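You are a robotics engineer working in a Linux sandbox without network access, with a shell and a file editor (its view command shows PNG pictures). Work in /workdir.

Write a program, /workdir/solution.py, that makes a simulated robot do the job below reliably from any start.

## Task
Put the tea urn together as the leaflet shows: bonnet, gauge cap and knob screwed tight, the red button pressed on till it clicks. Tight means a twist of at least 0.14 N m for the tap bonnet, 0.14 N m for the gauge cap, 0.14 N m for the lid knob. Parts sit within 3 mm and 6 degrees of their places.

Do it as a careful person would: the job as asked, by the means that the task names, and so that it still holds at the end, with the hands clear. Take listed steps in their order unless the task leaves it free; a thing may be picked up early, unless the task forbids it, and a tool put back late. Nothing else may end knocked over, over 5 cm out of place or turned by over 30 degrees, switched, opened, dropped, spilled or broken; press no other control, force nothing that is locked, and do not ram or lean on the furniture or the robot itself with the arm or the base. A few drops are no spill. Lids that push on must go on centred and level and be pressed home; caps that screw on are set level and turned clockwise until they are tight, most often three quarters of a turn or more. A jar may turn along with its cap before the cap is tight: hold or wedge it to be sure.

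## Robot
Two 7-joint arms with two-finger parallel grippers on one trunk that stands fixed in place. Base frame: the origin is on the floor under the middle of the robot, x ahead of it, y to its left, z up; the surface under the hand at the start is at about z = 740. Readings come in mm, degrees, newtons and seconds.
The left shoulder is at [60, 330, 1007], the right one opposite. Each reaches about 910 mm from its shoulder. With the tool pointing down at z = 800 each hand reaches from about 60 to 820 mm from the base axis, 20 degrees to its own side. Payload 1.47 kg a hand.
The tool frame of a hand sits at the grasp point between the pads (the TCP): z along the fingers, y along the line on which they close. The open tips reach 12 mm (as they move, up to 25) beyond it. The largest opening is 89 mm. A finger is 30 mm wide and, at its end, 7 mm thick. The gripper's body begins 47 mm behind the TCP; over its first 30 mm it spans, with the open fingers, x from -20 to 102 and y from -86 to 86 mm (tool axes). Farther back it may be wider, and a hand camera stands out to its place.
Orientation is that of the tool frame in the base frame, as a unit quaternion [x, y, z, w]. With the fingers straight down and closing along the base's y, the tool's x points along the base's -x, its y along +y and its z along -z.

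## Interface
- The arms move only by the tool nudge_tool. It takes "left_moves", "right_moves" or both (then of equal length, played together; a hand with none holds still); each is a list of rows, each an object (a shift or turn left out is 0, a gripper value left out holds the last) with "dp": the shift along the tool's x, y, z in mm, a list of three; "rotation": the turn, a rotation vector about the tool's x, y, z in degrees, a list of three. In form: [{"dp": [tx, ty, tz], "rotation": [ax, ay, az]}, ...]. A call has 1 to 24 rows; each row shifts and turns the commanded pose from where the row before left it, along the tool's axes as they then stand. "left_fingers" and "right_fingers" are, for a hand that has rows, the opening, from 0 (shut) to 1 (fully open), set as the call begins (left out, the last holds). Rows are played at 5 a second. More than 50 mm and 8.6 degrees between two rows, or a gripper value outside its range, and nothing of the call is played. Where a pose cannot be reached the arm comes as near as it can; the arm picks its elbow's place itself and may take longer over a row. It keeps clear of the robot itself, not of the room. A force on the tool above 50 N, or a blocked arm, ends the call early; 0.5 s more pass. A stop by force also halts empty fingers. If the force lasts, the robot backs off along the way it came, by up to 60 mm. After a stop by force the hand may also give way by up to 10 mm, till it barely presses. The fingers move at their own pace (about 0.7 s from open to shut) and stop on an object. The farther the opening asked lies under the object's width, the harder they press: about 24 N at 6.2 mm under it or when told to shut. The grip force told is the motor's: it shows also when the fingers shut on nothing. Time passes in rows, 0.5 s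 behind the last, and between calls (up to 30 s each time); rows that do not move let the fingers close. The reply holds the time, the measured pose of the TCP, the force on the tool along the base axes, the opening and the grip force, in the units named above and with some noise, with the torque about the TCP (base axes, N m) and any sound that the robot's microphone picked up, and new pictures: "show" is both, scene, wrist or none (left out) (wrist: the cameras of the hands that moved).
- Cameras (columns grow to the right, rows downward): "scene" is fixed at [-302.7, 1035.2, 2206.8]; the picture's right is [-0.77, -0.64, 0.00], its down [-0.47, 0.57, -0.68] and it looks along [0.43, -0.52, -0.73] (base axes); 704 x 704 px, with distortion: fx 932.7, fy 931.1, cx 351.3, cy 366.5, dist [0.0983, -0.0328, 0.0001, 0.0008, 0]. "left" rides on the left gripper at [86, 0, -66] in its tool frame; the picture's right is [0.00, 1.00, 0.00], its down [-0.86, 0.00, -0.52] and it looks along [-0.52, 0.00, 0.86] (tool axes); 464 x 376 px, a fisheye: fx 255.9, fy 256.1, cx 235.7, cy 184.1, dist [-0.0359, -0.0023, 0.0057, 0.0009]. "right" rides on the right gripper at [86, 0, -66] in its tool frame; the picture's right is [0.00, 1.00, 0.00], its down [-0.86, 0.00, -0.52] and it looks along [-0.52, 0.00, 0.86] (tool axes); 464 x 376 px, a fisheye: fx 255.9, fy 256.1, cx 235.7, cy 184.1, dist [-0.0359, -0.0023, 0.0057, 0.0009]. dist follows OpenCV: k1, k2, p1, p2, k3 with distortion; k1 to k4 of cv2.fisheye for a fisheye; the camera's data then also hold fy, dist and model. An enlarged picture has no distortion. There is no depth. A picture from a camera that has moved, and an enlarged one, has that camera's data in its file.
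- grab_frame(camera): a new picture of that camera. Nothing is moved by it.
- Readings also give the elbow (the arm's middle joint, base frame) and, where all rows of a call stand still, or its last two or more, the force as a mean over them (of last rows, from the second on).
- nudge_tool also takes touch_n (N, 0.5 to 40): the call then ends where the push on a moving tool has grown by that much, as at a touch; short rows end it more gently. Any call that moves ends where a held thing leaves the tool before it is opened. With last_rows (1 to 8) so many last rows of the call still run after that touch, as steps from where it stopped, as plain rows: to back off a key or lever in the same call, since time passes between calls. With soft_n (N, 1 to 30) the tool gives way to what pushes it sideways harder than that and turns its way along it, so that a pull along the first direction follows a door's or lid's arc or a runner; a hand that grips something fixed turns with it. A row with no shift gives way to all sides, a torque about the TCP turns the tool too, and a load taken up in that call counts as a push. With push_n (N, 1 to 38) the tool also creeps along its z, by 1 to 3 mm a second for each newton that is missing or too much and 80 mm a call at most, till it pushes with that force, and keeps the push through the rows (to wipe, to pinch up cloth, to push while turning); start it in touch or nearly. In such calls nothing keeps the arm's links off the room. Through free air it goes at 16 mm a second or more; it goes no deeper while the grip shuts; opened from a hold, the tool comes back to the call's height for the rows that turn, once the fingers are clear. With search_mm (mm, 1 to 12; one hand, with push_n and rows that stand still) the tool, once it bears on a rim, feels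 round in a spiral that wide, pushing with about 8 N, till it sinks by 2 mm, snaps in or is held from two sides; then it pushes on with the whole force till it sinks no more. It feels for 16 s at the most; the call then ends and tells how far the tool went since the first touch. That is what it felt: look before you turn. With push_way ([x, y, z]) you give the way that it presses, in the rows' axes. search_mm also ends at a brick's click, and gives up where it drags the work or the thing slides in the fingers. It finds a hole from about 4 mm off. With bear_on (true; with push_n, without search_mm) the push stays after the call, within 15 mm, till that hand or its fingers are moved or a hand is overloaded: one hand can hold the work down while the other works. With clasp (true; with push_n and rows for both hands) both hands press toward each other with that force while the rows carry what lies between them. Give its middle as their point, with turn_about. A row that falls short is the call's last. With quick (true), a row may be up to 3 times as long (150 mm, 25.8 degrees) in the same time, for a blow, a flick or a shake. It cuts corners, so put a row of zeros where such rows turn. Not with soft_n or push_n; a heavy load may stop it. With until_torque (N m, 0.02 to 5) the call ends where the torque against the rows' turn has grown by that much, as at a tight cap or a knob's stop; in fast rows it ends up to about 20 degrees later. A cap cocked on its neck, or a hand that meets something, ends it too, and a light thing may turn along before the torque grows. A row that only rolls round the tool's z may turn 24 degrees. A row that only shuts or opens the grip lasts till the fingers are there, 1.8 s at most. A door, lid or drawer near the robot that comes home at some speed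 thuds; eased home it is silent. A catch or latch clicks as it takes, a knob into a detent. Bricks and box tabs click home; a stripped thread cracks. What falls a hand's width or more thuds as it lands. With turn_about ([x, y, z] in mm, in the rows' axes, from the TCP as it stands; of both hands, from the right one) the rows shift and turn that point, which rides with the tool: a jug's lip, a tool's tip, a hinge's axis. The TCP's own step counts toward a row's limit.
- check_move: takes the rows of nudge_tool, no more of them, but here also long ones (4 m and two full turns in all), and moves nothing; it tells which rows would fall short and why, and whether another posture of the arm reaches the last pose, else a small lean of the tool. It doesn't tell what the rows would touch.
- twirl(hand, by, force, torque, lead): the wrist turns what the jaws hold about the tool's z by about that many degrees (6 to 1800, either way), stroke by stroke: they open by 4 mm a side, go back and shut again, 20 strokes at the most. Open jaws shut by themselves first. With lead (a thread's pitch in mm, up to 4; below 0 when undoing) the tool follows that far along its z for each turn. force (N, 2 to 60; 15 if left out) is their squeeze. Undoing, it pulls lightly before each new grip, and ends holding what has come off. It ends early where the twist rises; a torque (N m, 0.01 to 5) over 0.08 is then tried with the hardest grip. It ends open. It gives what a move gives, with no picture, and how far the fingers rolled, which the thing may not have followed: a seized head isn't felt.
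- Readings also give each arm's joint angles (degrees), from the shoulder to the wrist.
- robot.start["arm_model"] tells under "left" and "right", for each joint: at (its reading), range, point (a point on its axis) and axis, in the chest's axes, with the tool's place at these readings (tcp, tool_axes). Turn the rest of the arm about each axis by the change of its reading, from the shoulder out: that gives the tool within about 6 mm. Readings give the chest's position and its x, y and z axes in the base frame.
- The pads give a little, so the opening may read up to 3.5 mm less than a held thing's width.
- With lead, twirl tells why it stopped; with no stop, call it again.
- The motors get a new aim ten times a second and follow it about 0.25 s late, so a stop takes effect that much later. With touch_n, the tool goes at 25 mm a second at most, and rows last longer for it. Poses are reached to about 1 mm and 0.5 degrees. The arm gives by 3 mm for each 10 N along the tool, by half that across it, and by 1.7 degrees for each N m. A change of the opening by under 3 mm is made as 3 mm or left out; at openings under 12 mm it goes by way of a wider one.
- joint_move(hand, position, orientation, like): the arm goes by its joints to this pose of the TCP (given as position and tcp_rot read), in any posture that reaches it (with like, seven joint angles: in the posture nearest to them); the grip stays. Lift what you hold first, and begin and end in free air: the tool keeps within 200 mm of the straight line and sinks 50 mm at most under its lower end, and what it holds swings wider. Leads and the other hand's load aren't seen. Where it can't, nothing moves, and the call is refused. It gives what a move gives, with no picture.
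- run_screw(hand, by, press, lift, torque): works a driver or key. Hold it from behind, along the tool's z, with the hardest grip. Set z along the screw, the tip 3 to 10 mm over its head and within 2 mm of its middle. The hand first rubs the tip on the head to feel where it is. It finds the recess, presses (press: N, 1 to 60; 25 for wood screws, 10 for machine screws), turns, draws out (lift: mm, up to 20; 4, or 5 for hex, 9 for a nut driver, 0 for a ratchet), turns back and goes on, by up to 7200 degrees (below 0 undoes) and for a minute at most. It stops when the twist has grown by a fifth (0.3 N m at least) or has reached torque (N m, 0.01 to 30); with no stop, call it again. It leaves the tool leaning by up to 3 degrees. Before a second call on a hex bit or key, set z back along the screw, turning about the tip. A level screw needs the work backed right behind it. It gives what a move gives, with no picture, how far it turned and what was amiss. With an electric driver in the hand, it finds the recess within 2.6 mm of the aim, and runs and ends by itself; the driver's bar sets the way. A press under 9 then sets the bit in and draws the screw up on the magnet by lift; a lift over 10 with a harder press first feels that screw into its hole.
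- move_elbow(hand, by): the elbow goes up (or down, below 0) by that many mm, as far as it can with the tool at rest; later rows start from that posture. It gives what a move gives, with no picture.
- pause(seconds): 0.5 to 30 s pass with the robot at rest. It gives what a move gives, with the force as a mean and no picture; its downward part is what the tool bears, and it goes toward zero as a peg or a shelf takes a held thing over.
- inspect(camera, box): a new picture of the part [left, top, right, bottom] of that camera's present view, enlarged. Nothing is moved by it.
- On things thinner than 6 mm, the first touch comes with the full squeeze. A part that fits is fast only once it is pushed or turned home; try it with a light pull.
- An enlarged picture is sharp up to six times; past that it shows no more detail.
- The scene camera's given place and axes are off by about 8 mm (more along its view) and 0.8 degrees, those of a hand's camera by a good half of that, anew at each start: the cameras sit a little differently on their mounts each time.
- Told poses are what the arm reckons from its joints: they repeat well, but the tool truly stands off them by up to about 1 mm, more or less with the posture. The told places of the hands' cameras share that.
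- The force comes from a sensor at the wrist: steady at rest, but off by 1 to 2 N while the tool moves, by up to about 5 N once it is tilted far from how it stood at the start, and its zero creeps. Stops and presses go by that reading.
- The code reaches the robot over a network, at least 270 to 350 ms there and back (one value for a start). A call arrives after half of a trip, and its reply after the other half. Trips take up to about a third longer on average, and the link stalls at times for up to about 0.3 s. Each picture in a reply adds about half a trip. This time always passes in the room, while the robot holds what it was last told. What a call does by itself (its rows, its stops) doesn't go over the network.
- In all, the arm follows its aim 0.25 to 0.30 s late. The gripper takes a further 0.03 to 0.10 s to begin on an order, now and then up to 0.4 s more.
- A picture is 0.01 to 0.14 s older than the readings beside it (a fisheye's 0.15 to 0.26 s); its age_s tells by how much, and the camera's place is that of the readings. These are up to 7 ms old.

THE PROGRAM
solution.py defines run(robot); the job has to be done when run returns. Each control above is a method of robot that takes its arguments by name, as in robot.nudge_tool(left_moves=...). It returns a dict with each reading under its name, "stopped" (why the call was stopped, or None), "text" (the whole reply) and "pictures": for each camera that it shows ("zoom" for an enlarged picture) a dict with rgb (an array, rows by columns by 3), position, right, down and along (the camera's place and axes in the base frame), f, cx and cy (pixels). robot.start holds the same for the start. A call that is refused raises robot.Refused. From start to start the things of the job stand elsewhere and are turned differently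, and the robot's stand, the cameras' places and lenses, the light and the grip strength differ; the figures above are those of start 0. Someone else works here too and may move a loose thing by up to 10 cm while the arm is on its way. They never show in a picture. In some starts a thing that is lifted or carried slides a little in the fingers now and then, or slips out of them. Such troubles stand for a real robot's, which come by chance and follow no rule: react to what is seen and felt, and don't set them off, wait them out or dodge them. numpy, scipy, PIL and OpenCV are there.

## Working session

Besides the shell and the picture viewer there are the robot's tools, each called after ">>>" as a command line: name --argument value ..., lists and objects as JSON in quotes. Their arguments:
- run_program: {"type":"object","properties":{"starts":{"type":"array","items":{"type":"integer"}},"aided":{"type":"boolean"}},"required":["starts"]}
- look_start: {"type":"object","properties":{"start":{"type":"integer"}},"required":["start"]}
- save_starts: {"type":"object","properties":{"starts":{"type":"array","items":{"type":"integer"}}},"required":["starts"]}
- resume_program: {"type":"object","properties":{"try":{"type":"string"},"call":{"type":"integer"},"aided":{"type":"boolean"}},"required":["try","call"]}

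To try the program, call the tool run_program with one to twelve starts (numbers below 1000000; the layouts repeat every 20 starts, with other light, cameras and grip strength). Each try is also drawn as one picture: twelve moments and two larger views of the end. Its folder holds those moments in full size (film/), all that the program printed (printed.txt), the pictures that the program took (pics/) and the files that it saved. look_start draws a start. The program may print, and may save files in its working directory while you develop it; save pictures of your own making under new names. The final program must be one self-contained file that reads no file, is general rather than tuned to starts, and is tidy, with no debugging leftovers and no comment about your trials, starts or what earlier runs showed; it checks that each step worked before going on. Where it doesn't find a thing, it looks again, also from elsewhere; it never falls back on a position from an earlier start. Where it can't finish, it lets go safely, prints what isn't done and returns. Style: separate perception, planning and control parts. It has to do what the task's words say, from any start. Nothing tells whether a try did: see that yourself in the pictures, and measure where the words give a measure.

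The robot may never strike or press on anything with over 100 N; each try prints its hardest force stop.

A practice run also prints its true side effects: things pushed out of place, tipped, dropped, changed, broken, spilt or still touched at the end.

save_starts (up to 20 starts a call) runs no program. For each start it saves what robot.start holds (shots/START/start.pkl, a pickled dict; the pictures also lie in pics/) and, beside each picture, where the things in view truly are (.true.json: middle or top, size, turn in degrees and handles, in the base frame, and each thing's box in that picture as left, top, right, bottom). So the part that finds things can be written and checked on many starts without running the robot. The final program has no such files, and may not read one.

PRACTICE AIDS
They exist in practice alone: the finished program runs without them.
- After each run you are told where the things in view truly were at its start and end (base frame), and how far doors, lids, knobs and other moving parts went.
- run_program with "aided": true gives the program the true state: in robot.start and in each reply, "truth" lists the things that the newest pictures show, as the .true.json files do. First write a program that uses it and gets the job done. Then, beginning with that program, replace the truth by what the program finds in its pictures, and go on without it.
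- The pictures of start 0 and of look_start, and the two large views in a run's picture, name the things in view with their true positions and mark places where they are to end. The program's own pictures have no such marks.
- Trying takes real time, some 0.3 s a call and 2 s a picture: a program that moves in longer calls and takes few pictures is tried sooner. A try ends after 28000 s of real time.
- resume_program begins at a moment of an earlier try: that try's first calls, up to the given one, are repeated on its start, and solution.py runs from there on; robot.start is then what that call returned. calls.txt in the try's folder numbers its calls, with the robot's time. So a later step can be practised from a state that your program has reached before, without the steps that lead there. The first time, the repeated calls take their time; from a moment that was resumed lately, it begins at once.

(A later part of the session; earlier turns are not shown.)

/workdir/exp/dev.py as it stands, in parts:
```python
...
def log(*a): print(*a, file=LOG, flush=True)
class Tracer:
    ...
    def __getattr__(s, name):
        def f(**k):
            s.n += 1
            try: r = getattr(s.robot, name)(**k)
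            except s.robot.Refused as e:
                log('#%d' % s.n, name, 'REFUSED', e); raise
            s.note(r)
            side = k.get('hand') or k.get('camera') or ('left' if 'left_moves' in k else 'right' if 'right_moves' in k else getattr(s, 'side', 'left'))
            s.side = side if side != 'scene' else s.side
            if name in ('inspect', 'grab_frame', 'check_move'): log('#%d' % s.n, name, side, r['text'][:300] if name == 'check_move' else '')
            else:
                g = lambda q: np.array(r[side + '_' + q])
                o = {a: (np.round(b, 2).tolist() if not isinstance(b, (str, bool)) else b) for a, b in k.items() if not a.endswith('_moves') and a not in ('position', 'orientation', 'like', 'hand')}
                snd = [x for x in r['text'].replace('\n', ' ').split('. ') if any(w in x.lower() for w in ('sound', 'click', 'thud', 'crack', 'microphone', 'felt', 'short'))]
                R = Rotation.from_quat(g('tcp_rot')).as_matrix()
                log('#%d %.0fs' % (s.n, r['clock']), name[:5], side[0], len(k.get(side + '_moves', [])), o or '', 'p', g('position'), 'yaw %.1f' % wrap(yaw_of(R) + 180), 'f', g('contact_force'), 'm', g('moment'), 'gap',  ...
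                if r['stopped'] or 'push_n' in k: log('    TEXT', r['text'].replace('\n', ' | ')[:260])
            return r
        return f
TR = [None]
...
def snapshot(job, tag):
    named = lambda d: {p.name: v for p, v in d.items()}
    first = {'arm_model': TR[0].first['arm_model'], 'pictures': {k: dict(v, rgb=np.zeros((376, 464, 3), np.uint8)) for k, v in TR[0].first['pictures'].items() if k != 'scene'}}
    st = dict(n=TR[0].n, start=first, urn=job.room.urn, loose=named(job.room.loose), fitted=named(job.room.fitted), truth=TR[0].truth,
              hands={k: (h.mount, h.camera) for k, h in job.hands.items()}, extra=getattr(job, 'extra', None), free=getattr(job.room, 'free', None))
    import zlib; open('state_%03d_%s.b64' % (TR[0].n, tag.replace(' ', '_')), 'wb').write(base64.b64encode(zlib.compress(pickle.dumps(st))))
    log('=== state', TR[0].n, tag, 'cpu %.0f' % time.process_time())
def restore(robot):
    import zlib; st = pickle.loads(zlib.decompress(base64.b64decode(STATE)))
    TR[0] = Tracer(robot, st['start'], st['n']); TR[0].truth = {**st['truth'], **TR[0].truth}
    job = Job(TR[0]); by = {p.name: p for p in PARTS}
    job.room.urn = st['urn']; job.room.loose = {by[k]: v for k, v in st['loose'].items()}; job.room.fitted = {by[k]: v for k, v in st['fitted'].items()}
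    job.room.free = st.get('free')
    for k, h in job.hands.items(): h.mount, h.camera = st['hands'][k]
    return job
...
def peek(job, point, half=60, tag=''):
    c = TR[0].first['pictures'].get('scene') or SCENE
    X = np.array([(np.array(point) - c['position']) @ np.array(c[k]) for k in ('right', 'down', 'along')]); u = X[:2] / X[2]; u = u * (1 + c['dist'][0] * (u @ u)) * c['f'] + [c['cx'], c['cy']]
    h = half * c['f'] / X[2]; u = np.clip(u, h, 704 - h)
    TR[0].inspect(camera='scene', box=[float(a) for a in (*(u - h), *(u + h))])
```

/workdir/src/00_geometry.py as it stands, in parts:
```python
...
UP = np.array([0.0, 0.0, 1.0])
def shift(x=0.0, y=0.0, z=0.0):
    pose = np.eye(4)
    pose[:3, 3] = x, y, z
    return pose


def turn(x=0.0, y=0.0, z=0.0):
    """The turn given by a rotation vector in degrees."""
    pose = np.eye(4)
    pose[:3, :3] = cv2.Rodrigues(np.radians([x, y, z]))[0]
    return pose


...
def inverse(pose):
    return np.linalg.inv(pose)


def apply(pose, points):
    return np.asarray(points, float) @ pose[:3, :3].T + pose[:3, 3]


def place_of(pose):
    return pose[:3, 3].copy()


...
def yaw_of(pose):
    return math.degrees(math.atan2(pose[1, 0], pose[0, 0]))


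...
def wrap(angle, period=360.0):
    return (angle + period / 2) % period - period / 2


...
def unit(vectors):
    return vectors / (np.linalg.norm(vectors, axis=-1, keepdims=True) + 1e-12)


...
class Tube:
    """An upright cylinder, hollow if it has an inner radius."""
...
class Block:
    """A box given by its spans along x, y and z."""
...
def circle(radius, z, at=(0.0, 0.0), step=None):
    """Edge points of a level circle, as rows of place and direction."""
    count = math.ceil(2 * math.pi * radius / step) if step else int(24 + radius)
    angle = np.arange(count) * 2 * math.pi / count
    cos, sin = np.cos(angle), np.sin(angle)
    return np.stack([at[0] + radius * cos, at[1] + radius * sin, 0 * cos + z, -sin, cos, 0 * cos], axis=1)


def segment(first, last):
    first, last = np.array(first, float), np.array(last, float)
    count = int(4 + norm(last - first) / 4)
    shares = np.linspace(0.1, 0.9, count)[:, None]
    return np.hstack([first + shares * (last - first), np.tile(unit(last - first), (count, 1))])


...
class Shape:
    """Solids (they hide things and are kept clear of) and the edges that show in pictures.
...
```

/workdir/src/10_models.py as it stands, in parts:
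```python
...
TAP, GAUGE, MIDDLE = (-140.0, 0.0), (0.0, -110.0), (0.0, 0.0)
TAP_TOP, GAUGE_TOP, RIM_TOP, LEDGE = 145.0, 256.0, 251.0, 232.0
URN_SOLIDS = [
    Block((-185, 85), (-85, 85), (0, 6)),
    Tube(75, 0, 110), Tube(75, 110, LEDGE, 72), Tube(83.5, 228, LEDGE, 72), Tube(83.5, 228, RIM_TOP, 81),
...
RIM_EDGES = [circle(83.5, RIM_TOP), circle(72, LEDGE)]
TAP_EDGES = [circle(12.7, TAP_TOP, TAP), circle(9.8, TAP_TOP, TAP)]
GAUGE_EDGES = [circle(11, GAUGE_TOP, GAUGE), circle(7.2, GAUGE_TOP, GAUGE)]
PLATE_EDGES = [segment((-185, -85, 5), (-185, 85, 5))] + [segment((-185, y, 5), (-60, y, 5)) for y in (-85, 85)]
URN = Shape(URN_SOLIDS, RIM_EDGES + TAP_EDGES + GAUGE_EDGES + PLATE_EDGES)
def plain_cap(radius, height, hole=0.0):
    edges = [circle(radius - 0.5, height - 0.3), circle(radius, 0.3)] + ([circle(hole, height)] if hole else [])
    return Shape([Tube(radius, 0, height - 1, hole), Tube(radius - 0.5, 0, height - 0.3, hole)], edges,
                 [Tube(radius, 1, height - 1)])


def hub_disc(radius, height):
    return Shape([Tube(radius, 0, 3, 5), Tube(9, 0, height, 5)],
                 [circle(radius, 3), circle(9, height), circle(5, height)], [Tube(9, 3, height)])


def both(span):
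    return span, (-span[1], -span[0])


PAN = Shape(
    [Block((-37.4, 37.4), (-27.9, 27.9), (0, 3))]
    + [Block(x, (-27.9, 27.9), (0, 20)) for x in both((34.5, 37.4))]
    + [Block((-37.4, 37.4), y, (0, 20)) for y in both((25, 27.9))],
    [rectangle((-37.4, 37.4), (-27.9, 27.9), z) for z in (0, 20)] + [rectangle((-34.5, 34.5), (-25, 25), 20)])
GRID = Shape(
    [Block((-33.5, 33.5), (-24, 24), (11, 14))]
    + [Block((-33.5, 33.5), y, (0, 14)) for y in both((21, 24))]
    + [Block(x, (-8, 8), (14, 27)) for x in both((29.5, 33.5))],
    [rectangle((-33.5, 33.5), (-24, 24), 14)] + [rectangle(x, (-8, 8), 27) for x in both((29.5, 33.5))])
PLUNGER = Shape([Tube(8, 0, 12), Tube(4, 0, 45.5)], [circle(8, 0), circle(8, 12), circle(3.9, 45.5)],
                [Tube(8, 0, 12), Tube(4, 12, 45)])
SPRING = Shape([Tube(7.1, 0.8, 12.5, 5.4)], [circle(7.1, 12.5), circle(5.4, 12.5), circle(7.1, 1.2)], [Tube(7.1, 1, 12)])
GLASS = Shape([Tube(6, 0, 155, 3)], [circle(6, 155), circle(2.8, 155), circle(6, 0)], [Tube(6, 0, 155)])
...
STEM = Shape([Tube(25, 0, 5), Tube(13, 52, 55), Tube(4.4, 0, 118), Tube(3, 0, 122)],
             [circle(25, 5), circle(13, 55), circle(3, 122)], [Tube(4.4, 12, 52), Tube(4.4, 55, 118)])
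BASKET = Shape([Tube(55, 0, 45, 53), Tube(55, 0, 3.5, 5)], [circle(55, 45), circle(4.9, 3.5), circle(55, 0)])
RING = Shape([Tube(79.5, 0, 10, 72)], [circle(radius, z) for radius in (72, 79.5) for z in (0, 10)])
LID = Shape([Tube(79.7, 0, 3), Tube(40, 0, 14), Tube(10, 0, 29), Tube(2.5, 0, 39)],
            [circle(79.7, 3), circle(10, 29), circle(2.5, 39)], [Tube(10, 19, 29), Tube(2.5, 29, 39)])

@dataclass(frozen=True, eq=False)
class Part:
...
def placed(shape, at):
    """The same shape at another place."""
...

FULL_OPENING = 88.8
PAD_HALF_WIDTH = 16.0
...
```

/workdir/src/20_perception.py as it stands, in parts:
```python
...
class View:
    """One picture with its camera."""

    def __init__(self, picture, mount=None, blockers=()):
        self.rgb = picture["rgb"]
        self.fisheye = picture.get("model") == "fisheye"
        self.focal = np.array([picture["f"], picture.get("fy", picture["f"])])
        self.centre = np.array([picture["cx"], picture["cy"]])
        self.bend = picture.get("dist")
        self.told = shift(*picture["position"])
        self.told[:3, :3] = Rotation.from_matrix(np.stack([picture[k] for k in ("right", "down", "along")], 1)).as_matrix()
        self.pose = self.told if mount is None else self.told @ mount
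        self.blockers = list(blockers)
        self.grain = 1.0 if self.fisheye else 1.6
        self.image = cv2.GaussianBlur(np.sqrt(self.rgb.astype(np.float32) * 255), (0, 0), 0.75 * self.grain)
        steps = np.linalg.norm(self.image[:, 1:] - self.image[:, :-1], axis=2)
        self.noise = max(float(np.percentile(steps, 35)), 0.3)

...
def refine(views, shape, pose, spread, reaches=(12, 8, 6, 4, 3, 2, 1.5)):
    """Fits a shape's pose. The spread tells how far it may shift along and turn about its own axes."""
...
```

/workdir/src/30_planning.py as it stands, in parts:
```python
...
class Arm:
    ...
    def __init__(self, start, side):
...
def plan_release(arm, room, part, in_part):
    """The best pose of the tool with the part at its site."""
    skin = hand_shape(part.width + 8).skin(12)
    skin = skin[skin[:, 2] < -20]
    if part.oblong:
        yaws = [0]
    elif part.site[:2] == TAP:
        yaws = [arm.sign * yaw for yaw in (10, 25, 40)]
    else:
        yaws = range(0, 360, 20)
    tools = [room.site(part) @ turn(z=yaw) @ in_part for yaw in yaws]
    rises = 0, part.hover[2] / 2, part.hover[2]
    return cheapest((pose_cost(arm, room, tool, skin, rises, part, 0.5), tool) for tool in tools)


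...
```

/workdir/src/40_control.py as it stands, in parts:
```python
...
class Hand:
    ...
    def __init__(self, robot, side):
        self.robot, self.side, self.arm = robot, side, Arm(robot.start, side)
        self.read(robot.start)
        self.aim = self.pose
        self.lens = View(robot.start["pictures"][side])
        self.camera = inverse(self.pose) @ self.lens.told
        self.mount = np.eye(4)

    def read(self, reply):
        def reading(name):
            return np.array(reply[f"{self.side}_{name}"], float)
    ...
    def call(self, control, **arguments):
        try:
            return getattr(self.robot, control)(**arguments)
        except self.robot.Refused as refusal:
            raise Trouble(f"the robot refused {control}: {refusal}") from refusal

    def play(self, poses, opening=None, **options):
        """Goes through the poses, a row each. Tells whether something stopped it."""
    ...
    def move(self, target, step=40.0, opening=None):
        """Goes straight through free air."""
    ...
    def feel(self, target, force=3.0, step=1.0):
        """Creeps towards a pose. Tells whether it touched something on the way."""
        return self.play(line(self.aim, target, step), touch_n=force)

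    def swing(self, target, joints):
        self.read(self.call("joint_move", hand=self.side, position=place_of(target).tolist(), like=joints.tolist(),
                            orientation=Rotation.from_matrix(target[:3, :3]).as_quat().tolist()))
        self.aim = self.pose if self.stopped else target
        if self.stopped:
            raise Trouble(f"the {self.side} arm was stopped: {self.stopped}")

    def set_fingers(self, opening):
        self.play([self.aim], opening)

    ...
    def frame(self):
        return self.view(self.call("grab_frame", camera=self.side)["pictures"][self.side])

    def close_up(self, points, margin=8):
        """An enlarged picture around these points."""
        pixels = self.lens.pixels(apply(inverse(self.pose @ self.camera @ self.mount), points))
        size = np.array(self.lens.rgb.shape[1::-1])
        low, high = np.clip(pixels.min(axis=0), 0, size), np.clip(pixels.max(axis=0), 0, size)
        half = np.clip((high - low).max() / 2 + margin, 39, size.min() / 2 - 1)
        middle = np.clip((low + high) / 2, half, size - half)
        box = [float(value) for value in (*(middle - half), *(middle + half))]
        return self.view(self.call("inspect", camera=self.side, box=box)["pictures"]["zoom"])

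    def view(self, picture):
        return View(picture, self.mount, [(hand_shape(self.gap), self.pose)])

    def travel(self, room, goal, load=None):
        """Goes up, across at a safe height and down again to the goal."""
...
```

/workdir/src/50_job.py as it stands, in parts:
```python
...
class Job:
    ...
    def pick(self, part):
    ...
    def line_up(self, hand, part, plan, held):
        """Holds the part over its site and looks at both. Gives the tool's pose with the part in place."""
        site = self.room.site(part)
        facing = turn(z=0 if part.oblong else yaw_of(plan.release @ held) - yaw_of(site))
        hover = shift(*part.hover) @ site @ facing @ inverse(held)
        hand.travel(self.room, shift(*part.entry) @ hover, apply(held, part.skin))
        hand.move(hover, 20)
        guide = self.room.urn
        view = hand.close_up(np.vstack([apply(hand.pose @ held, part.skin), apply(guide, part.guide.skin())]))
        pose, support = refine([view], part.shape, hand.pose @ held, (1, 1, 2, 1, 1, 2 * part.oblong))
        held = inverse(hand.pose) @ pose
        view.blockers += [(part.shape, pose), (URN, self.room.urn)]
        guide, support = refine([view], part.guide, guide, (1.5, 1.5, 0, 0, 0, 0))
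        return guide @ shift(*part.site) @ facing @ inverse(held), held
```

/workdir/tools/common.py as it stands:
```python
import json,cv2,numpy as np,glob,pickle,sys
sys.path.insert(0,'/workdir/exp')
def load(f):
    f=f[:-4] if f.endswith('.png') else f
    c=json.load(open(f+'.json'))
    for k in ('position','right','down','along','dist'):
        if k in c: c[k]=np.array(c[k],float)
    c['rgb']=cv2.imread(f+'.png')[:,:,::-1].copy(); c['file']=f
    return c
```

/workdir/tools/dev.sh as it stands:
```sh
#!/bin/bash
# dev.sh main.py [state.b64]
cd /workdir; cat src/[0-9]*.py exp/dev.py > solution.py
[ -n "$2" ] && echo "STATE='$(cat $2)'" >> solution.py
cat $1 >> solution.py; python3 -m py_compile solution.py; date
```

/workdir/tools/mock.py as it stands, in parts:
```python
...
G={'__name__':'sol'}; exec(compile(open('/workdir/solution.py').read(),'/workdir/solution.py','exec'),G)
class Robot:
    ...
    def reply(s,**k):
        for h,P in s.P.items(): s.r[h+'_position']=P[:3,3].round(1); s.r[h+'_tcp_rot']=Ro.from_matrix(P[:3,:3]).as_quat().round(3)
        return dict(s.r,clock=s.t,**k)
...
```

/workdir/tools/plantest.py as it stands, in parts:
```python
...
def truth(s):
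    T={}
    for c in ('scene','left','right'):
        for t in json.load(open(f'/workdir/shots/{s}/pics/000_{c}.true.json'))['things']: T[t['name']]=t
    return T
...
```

View /workdir/view/a.png

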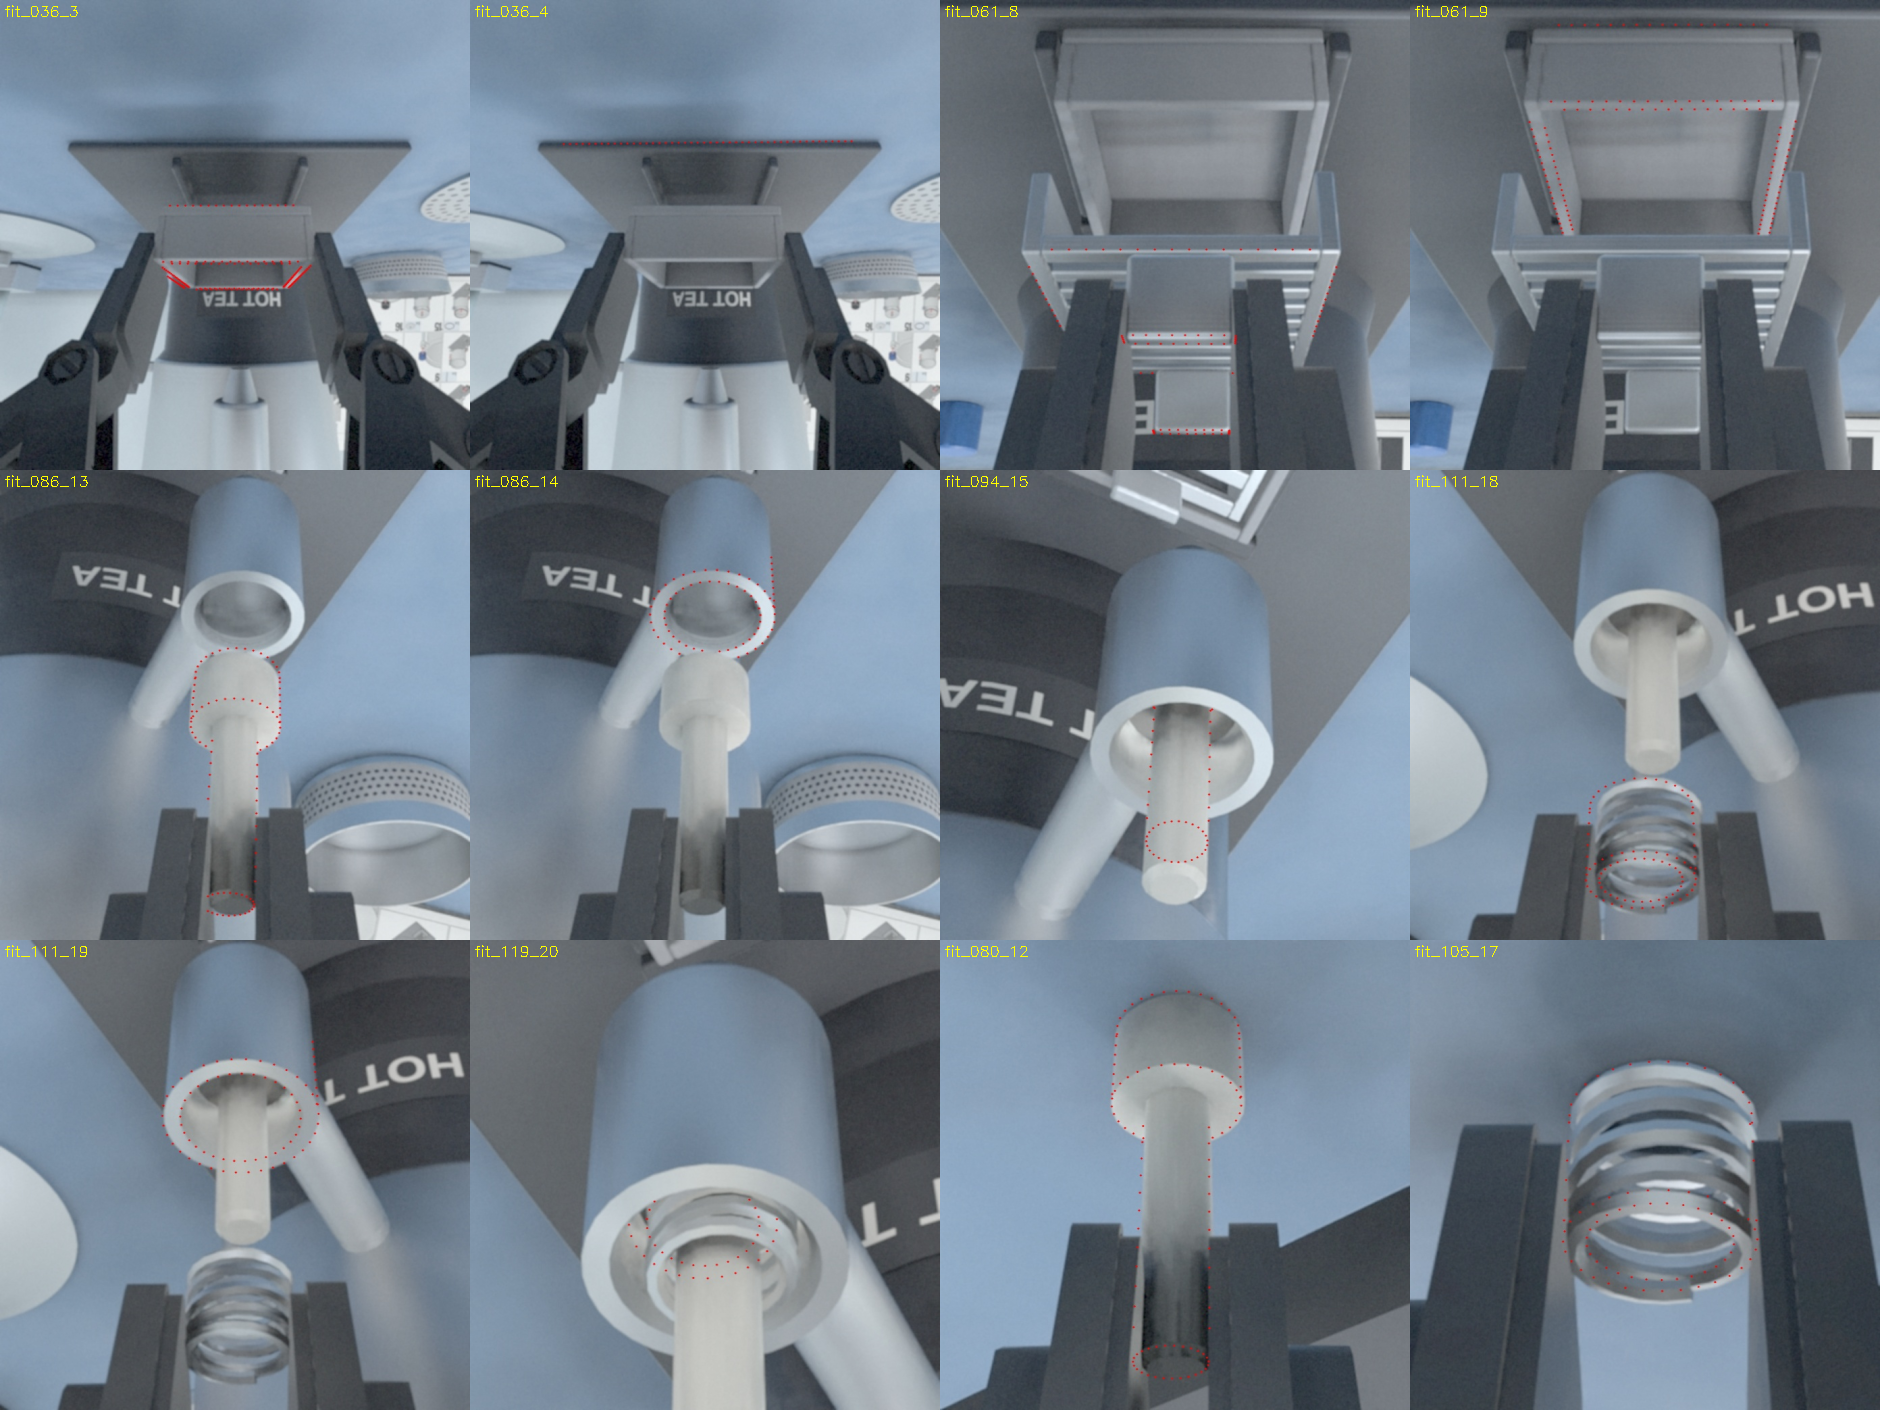

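View /workdir/runs/012_start12/film.png

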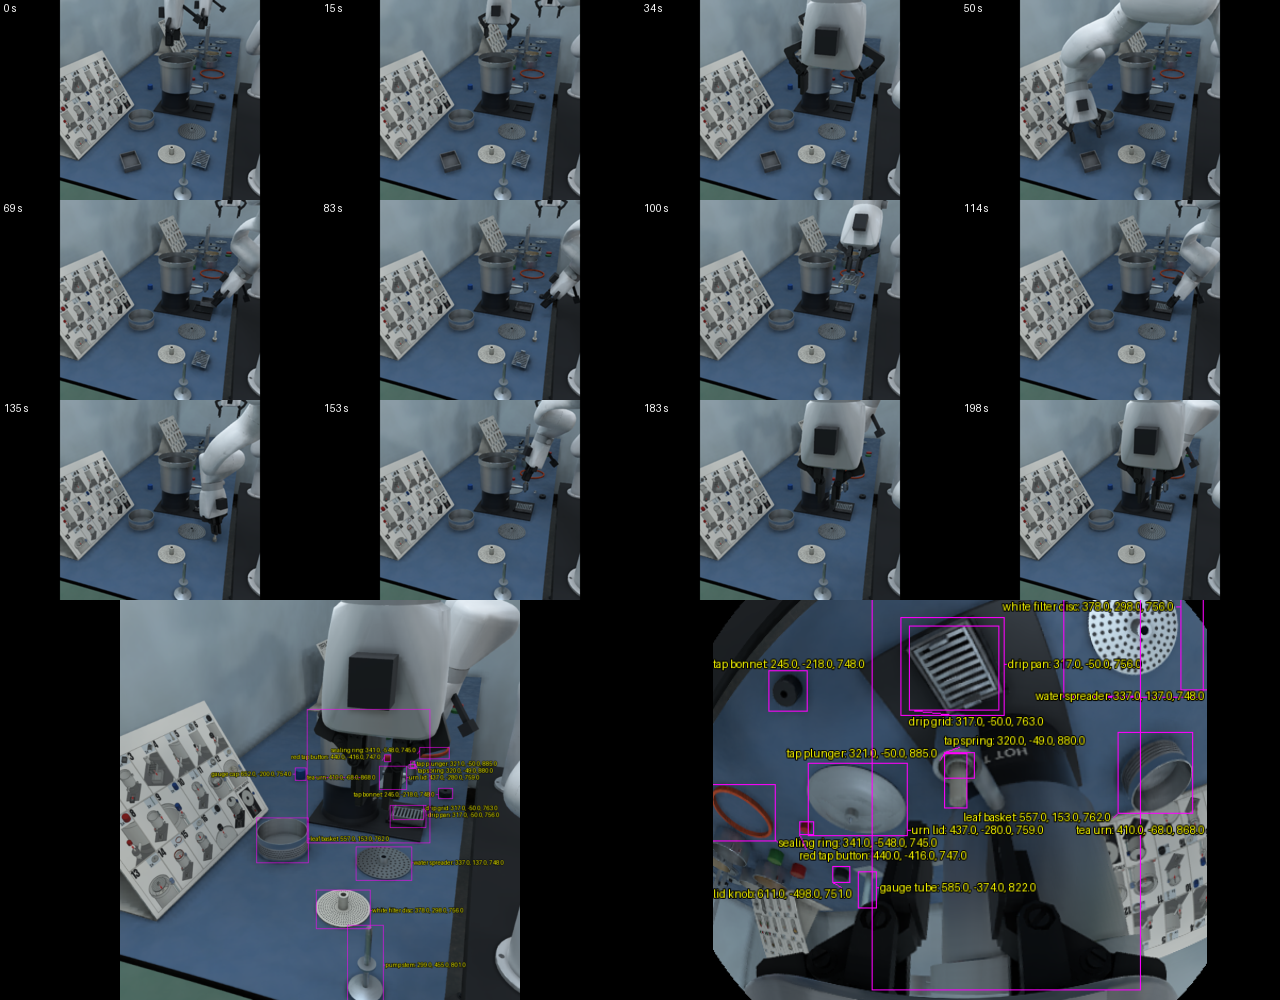

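```bash
cd /workdir
python3 - <<'E'
p='/workdir/src/10_models.py'; s=open(p).read()
s=s.replace("Block((-185, 85), (-85, 85), (0, 6))","Block((-185, 85), (-80, 80), (0, 6))")
s=s.replace("PLATE_EDGES = [segment((-185, -85, 5), (-185, 85, 5))] + [segment((-185, y, 5), (-60, y, 5)) for y in (-85, 85)]",
"PLATE_EDGES = ([segment((-185, -80, z), (-185, 80, z)) for z in (0, 6)]\n               + [segment((-185, y, 6), (-60, y, 6)) for y in (-80, 80)])")
a=s.index('@dataclass(frozen=True, eq=False)'); b=s.index('FULL_OPENING =')
s=s[:a]+'''def placed(shape, x, y, z):
    """The same shape at another place."""
    def moved(solid):
        if isinstance(solid, Block):
            return Block(*(tuple(np.add(span, by)) for span, by in ((solid.x, x), (solid.y, y), (solid.z, z))))
        return Tube(solid.outer, solid.low + z, solid.high + z, solid.inner, (solid.at[0] + x, solid.at[1] + y))

    return Shape([*map(moved, shape.solids)], [rows + (x, y, z, 0, 0, 0) for rows in shape.edges],
                 [*map(moved, shape.flanks)])


def post(radius, top, at, length, chamfer):
    """The upper end of an upright rod."""
    rod = Tube(radius, top - length, top - 2 * chamfer - 0.5, 0, at)
    return Shape([rod, Tube(radius - chamfer, top - length, top, 0, at)], [circle(radius - chamfer, top, at)], [rod])


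# What a part has to meet on the urn, in the urn's frame.
PLATE = Shape([Block((-185, -100), (-80, 80), (0, 6))], PLATE_EDGES)
PAN_IN_PLACE = placed(PAN, *TAP, 6)
TAP_MOUTH = Shape([Tube(12.7, 128, TAP_TOP, 9.8, TAP)], TAP_EDGES, [Tube(12.7, 128, TAP_TOP, 0, TAP)])
PLUNGER_TIP = post(4, 168, TAP, 16, 0.7)
GAUGE_MOUTH = Shape([Tube(11, 240, GAUGE_TOP, 7.2, GAUGE)], GAUGE_EDGES, [Tube(11, 240, GAUGE_TOP, 0, GAUGE)])
RIM = Shape([Tube(83.5, 228, RIM_TOP, 81), Tube(83.5, 228, LEDGE, 72)], RIM_EDGES)
STEM_TIP = post(4.4, 232, MIDDLE, 12, 1.4)
STUD = Shape([Tube(10, 261, 271), Tube(2.5, 271, 281)], [circle(10, 271), circle(2.5, 281)], [Tube(2.5, 271, 281)])


@dataclass(frozen=True, eq=False)
class Part:
    """A part of the urn. Its frame lies in the middle of its foot."""
    name: str
    shape: Shape
    radius: float
    height: float
    site: tuple            # where its foot belongs, in the urn's frame
    guide: Shape           # what it meets on its way there
    mouth: float           # how high its foot is when it meets that
    width: float           # what the pads take between them
    floor: float           # how far down on it the finger tips may reach
    pitches: tuple         # how far the hand may lean while it holds it
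    grips: tuple = ((0.0, 0.0),)
    oblong: bool = False
    stands: float = 0.0    # height of its foot above the table while it waits
    drop: float = 0.0      # how far above its site the fingers have to let it go
    aside: float = 0.0     # how far it is held aside so that it doesn't hide its guide

    @cached_property
    def skin(self):
        return self.shape.skin()

    @property
    def hover(self):
        """Where it is held, from its site, while the hand looks at both."""
        foot = 290 if self.aside else self.mouth + 12 + 0.4 * self.radius
        return np.array([-30.0 * self.oblong, 0, foot - self.site[2]])

    @property
    def entry(self):
        """From where the hand comes to that place: the pan and its grid go in under the tap."""
        return np.array([-32.0 * self.oblong, 0, 0])


def wall_grips(radius):
    return (0, radius), (0, -radius)


LEANING, ANY_LEAN = (10, 18), (0, 12, 24)
PARTS = [
    Part("drip pan", PAN, 47, 20, (*TAP, 6), PLATE, 12, 56, 9, (32,), ((-29, 0),), oblong=True),
    Part("drip grid", GRID, 41, 27, (*TAP, 10), PAN_IN_PLACE, 26, 16, 18.3, (28,), ((-31.5, 0),), oblong=True),
    Part("tap plunger", PLUNGER, 8, 46, (*TAP, 122), TAP_MOUTH, TAP_TOP, 8, 30, LEANING),
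    Part("tap spring", SPRING, 7.5, 13, (*TAP, 134), PLUNGER_TIP, 168, 14, 5, LEANING, drop=8),
    Part("tap bonnet", plain_cap(17, 16, 4.5), 17, 16, (*TAP, 133), PLUNGER_TIP, 168, 34, 2.5, LEANING),
    Part("red tap button", plain_cap(11, 14), 11, 14, (*TAP, 158), PLUNGER_TIP, 168, 22, 3, LEANING),
    Part("gauge tube", GLASS, 6, 155, (*GAUGE, 108), GAUGE_MOUTH, GAUGE_TOP, 12, 141, ANY_LEAN, stands=5, drop=9),
    Part("gauge cap", plain_cap(15, 28), 15, 28, (*GAUGE, 244), GAUGE_MOUTH, 264, 30, 12, ANY_LEAN),
    Part("pump stem", STEM, 25, 122, (*MIDDLE, 110), RIM, RIM_TOP, 9, 100, ANY_LEAN),
    Part("leaf basket", BASKET, 55.5, 45, (*MIDDLE, 165), STEM_TIP, 232, 2, 34, (0,), wall_grips(54), drop=15,
         aside=60),
    Part("white filter disc", hub_disc(49, 32), 49, 32, (*MIDDLE, 168), STEM_TIP, 232, 18, 17, (0,), aside=55),
    Part("water spreader", hub_disc(57, 16), 57, 16, (*MIDDLE, 210), STEM_TIP, 232, 18, 5, (0, 12), aside=60),
    Part("sealing ring", RING, 79.5, 10, (*MIDDLE, LEDGE), RIM, RIM_TOP, 7.5, 3, (0,), wall_grips(75.7), drop=17),
    Part("urn lid", LID, 79.7, 39, (*MIDDLE, 242), RIM, RIM_TOP, 20, 19, (0, 12), aside=35),
    Part("lid knob", plain_cap(18, 22), 18, 22, (*MIDDLE, 271), STUD, 281, 36, 5, ANY_LEAN),
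]
(DRIP_PAN, DRIP_GRID, TAP_PLUNGER, TAP_SPRING, TAP_BONNET, TAP_BUTTON, GAUGE_TUBE, GAUGE_CAP, PUMP_STEM,
 LEAF_BASKET, FILTER_DISC, SPREADER, SEALING_RING, URN_LID, LID_KNOB) = PARTS

CAMERA_PLACE = np.array([86.0, 0.0, -66.0])
'''+s[b:]
open(p,'w').write(s)

p='/workdir/src/20_perception.py'; s=open(p).read()
s=s.replace('def __init__(self, picture, mount=None, blockers=()):','def __init__(self, picture, tool, mount, blockers=()):')
s=s.replace('self.told = shift(*picture["position"])','self.told = shift(*apply(tool, CAMERA_PLACE))')
s=s.replace('self.pose = self.told if mount is None else self.told @ mount','self.pose = self.told @ mount')
open(p,'w').write(s)

p='/workdir/src/30_planning.py'; s=open(p).read()
s=s.replace("rises = 0, part.hover[2] / 2, part.hover[2]","rises = part.drop, (part.drop + part.hover[2]) / 2, part.hover[2]")
open(p,'w').write(s)

p='/workdir/src/40_control.py'; s=open(p).read()
s=s.replace('''        self.lens = View(robot.start["pictures"][side])
        self.camera = inverse(self.pose) @ self.lens.told
        self.mount = np.eye(4)
''','''        self.mount = np.eye(4)
        self.lens = View(robot.start["pictures"][side], self.pose, self.mount)
        self.camera = inverse(self.pose) @ self.lens.told
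''')
s=s.replace('''return self.view(self.call("grab_frame", camera=self.side)["pictures"][self.side])''','''return self.view(self.call("grab_frame", camera=self.side), self.side)''')
s=s.replace('''return self.view(self.call("inspect", camera=self.side, box=box)["pictures"]["zoom"])''','''return self.view(self.call("inspect", camera=self.side, box=box), "zoom")''')
s=s.replace('''    def view(self, picture):
        return View(picture, self.mount,''','''    def view(self, reply, name):
        if f"{self.side}_position" in reply:
            self.read(reply)
        else: log('no readings')
        return View(reply["pictures"][name], self.pose, self.mount,''')
s=s.replace('''    def swing(''','''    def bear_down(self, poses, force, **options):
        """Plays the poses while pushing straight down with this force, then eases off."""
        way = self.pose[:3, :3].T @ -UP
        stopped = self.play(poses, push_n=force, push_way=way.tolist(), **options)
        return stopped

    def swing(''')
open(p,'w').write(s)

p='/workdir/src/50_job.py'; s=open(p).read()
a=s.index("        hover = shift(*part.hover)")
s=s[:a]+'''        hover = shift(*part.hover) @ site @ facing @ inverse(held)
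        away = unit((place_of(hover @ held) - apply(hover, CAMERA_PLACE)) * (1, 1, 0))
        hover = shift(*(part.aside * away)) @ hover
        hand.travel(self.room, shift(*part.entry) @ hover, apply(held, part.skin))
        if part.oblong:
            hand.move(hover, 20)
        guide = self.room.urn
        view = hand.close_up(np.vstack([apply(hand.pose @ held, part.skin), apply(guide, part.guide.skin())]))
        pose, support = refine([view], part.shape, hand.pose @ held, (0.7, 0.3, 2, 1, 1, 2 * part.oblong))
        held = inverse(hand.pose) @ pose
        view.blockers += [(part.shape, pose), (URN, self.room.urn)]
        guide, support = refine([view], part.guide, guide, (1.5, 1.5, 0, 0, 0, 0))
        self.last_view = view
        return guide @ shift(*part.site) @ facing @ inverse(held), held
'''
open(p,'w').write(s)
p='/workdir/exp/dev.py'; s=open(p).read()
s=s.replace("for k, h in job.hands.items(): h.mount, h.camera = st['hands'][k]","for k, h in job.hands.items(): h.mount, h.camera = st['hands'][k]; h.camera[:3, 3] = CAMERA_PLACE")
s=s.replace("""    c = TR[0].first['pictures'].get('scene') or SCENE
""","""    c = TR[0].first['pictures'].get('scene') or SCENE
    if c is None: return
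""")
s=s.replace("('STOP ' + str(r['stopped']))","('STOP ' + str(r['stopped'])[8:].replace('the commanded pose now lies on the row', '').replace('the force on the tool changed by as much as was asked', 'touch')[:90])")
s=s.replace("""                if r['stopped'] or 'push_n' in k: log('    TEXT', r['text'].replace('\\n', ' | ')[:260])""","""                odd = [x for x in r['text'].split('\\n') if not x.startswith(('left', 'right', 'chest', 'clock', 'stopped'))]
                if odd: log('    TEXT', odd)""")
s=s.replace(""", snd or '', [(a, r[a]) for a in r if 'sound' in a] or '')""",")")
s+='''
SCENE = None
'''
open(p,'w').write(s)
E
cat > exp/m2.py <<'E'
def about(point, angle): return shift(*point) @ turn(z=angle) @ shift(*-np.array(point))
def foot(job, hand, held): return place_of(inverse(job.room.urn) @ hand.pose @ held)
def twist(hand, axis): return (hand.moment + np.cross((place_of(hand.pose) - axis) / 1000, hand.force))[2]
def screw_test(job, hand, part, held, hi, lo, push):
    axis = place_of(hand.pose @ held); total = 0; yaw = 0
    for stroke in range(9):
        start = hand.pose; base = hand.aim
        poses = [about(axis, -a) @ base for a in np.arange(4, yaw - lo + .1, 4)]
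        stop = hand.bear_down(poses, push, until_torque=0.08)
        turned = wrap(yaw_of(start) - yaw_of(hand.pose)); total += turned; yaw -= turned
        log('STROKE', turned, total, 'dz', hand.pose[2, 3] - start[2, 3], 'twist', twist(hand, axis))
        if stop:
            for i in range(14):
                hand.play([about(axis, -2) @ hand.aim, about(axis, -2) @ hand.aim, about(axis, -2) @ hand.aim]); yaw -= 2
                log('STEP', wrap(yaw_of(start) - yaw_of(hand.pose)), twist(hand, axis))
                if twist(hand, axis) > 0.28: break
            if twist(hand, axis) > 0.28:
                hand.play([about(axis, 0.5) @ hand.pose]); return
        here = hand.pose; hand.play([here], part.width + 9)
        hand.move(about(axis, hi - yaw) @ here); yaw = hi; hand.set_fingers(0)
def run(robot):
    global SCENE
    job = restore(robot); SCENE = pickle.loads(base64.b64decode(SC))
    for p in job.room.fitted: job.room.fitted[p] = job.room.site(p)
    for part in PARTS:
        if part in job.room.fitted: continue
        snapshot(job, part.name)
        try:
            hand, plan, held = job.pick(part)
            tool, held = job.line_up(hand, part, plan, held)
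            site = job.room.site(part)
            if part is TAP_BONNET: tap, _ = refine([job.last_view], TAP_MOUTH, job.room.urn, (1.5, 1.5, 0, 0, 0, 0)); centred = shift(*(place_of(tap @ shift(*part.site)) - place_of(tool @ held))) @ tool
            hand.move(shift(0, 0, part.hover[2]) @ tool, 20)
            hand.move(shift(0, 0, part.mouth - part.site[2] + 4) @ tool, 10)
            if part is TAP_BONNET:
                hand.feel(shift(z=150 - 133) @ tool, 3, 1); log('TOUCH0', foot(job, hand, held)); tool = centred
                hand.move(shift(z=hand.aim[2, 3] - tool[2, 3]) @ tool)
            deepest = {SEALING_RING: 12}.get(part, -8)
            t = hand.feel(shift(0, 0, deepest) @ tool, 3, 2.5 if part.mouth - part.site[2] > 40 else 1)
            log('TOUCH', part.name, t, foot(job, hand, held))
            if part is TAP_BONNET: screw_test(job, hand, part, held, 25 * hand.arm.sign + 30 - wrap(yaw_of(tool) + 180) - (10 if hand.side == 'left' else -10), 25 * hand.arm.sign - 40 - wrap(yaw_of(tool) + 180) + (0 if hand.side == 'left' else 10), 5)
            if part in (GAUGE_CAP, LID_KNOB): screw_test(job, hand, part, held, 45, -45, 5)
            if part in (TAP_BUTTON, URN_LID):
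                for f in (5, 10, 15, 20, 26)[:2 if part is URN_LID else 5]:
                    hand.bear_down([hand.aim] * 5, f); log('PRESS', f, foot(job, hand, held))
                    if 'click' in hand.text: break
                hand.play([hand.pose])
            peek(job, place_of(site) + [0, 0, part.height], 70)
            hand.set_fingers(part.width + 8)
            hand.move(shift(z=tool[2, 3] + part.hover[2] - hand.aim[2, 3]) @ hand.aim, 15)
            t = TR[0].truth[part.name]; job.room.fitted[part] = site
            view = hand.close_up(apply(site, part.skin), 20); view.blockers.append((URN, job.room.urn)); t = TR[0].truth[part.name]; log('TRUTH', t)
            site = shift(z=t['foot_top_z'][0] - site[2, 3]) @ site
            refine([view], part.shape, site, (2, 2, 0, 0, 0, 0))
        except Exception:
            log(traceback.format_exc()); break
        if part.name == LAST: break
    snapshot(job, 'end')
E
python3 - <<'E'
import pickle,base64
c=dict(pickle.load(open('/workdir/shots/12/start.pkl','rb'))['pictures']['scene']); del c['rgb']
open('/workdir/exp/sc12.py','w').write("SC='%s'\n"%base64.b64encode(pickle.dumps(c)).decode())
E
echo "LAST='gauge cap'" > /tmp/last.py; tools/dev.sh "exp/sc12.py /tmp/last.py exp/m2.py" runs/012_start12/state_119_end.b64; python3 tools/mock.py 12 2>&1 | tail -5; grep -vE '^(#|   fit|STROKE|TRUTH)' /tmp/mock12/log.txt | cut -c1-150
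```

```text
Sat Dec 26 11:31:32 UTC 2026
    R=Robot(); G['run'](R); print('mock done',R.t,'cpu',time.process_time())
  File "/workdir/tools/mock.py", line 18, in __init__
    s.C[k]=np.linalg.inv(P)@G['View'](s.start['pictures'][k]).told
                            ~~~~~~~~~^^^^^^^^^^^^^^^^^^^^^^^^
TypeError: View.__init__() missing 2 required positional arguments: 'tool' and 'mount'
```

```bash
cd /workdir; python3 - <<'E'
p='/workdir/tools/mock.py'; s=open(p).read()
s=s.replace("s.C[k]=np.linalg.inv(P)@G['View'](s.start['pictures'][k]).told","s.C[k]=np.linalg.inv(P)@G['View'](s.start['pictures'][k],P,np.eye(4)).told")
open(p,'w').write(s)
E
echo "LAST='lid knob'" > /tmp/last.py; tools/dev.sh "exp/sc12.py /tmp/last.py exp/m2.py" runs/012_start12/state_119_end.b64; python3 tools/mock.py 12 2>&1 | tail -5; grep -vE '^(#|   fit|STROKE|TRUTH|PRESS|    TEXT)' /tmp/mock12/log.txt | cut -c1-150
```

```text
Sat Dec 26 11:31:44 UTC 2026
mock done 695.3000000000085 cpu 12.575442709
=== state 119 tap bonnet cpu 0
plan tap bonnet right pitch 18 yaw -140 -> -25 15.875574560067232
TOUCH0 [-140.01   -0.02  150.  ]
TOUCH tap bonnet False [-140.01   -0.02  125.  ]
=== state 179 red tap button cpu 2
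plan red tap button right pitch 10 yaw 163 -> -10 10.589904916899345
TOUCH red tap button False [-139.98    0.    150.  ]
=== state 206 gauge tube cpu 3
plan gauge tube right pitch 0 yaw -180 -> -160 4.126100164106996
TOUCH gauge tube False [  -0.03 -109.96  100.  ]
=== state 229 gauge cap cpu 4
plan gauge cap right pitch 0 yaw -166 -> -160 4.073222833951311
TOUCH gauge cap False [  -0.03 -109.96  236.  ]
=== state 286 pump stem cpu 5
plan pump stem left pitch 0 yaw -160 -> 140 6.443814773402946
TOUCH pump stem False [  0.     0.04 102.  ]
=== state 310 leaf basket cpu 6
plan leaf basket left pitch 0 yaw 161 -> 140 7.57905206994104
TOUCH leaf basket False [ -0.02   0.02 157.  ]
=== state 331 white filter disc cpu 7
plan white filter disc left pitch 0 yaw 165 -> 140 7.916061728270547
TOUCH white filter disc False [  0.     0.04 160.  ]
=== state 352 water spreader cpu 8
plan water spreader left pitch 0 yaw 138 -> 140 4.484046228476968
TOUCH water spreader False [  0.     0.04 202.  ]
=== state 373 sealing ring cpu 9
plan sealing ring right pitch 0 yaw 151 -> -140 4.1798814867436125
TOUCH sealing ring False [ -0.04  -0.08 244.  ]
=== state 396 urn lid cpu 11
plan urn lid right pitch 0 yaw -168 -> -140 4.162046006914665
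TOUCH urn lid False [  0.     0.04 234.  ]
=== state 419 lid knob cpu 12
plan lid knob right pitch 0 yaw 154 -> -140 4.238572635570257
TOUCH lid knob False [  0.     0.04 263.  ]
=== state 475 end cpu 13
```

>>> resume_program --try "012_start12" --call 119 --aided true

```text
start 12: the program ran to its end; ended at 633 s after 203 calls; force stops 0; side effects: urn basket is still touched; picture: runs/013_start12/film.png
truly, at the start (base frame, mm): drip pan middle [499.0, 388.0, 750.0], turned 40.0 degrees; drip grid middle [272.0, 305.0, 753.0], turned 175.0 degrees; tap plunger middle [241.0, 170.0, 763.0], turned 6.0 degrees; tap spring middle [288.0, -269.0, 746.0], turned -138.0 degrees; gauge tube middle [585.0, -374.0, 822.0], turned -90.0 degrees; pump stem middle [299.0, 455.0, 801.0], turned -70.0 degrees; leaf basket middle [557.0, 153.0, 762.0], turned -109.0 degrees; white filter disc middle [378.0, 298.0, 756.0], turned -85.0 degrees; water spreader middle [337.0, 137.0, 748.0], turned -92.0 degrees; sealing ring middle [341.0, -548.0, 745.0], turned 1.0 degrees; urn lid middle [437.0, -280.0, 759.0], turned -78.0 degrees; tap bonnet middle [245.0, -218.0, 748.0], turned -70.0 degrees; red tap button middle [440.0, -416.0, 747.0], turned -67.0 degrees; gauge cap middle [652.0, -200.0, 754.0], turned 44.0 degrees; lid knob middle [611.0, -498.0, 751.0], turned 164.0 degrees; tea urn middle [410.0, -68.0, 868.0], turned -90.0 degrees
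truly, at the end (base frame, mm): drip pan middle [317.0, -49.0, 756.0], turned -90.0 degrees; drip grid middle [317.0, -49.0, 763.0], turned 90.0 degrees; tap plunger middle [320.0, -49.0, 885.0], turned 77.0 degrees; tap spring middle [319.0, -49.0, 880.0], turned -177.0 degrees; gauge tube middle [460.0, -160.0, 933.0], turned -70.0 degrees; pump stem middle [459.0, -51.0, 911.0], turned -129.0 degrees; leaf basket middle [557.0, 154.0, 763.0], turned -109.0 degrees; white filter disc middle [378.0, 298.0, 756.0], turned -85.0 degrees; water spreader middle [337.0, 137.0, 748.0], turned -92.0 degrees; sealing ring middle [341.0, -548.0, 745.0], turned 1.0 degrees; urn lid middle [437.0, -280.0, 759.0], turned -78.0 degrees; tap bonnet middle [320.0, -50.0, 890.0], turned 23.0 degrees; red tap button middle [320.0, -49.0, 906.0], turned 126.0 degrees; gauge cap middle [459.0, -160.0, 1003.0], turned 25.0 degrees; lid knob middle [611.0, -498.0, 751.0], turned 164.0 degrees; tea urn leaflet middle [760.0, 218.0, 873.0], turned -92.0 degrees
```

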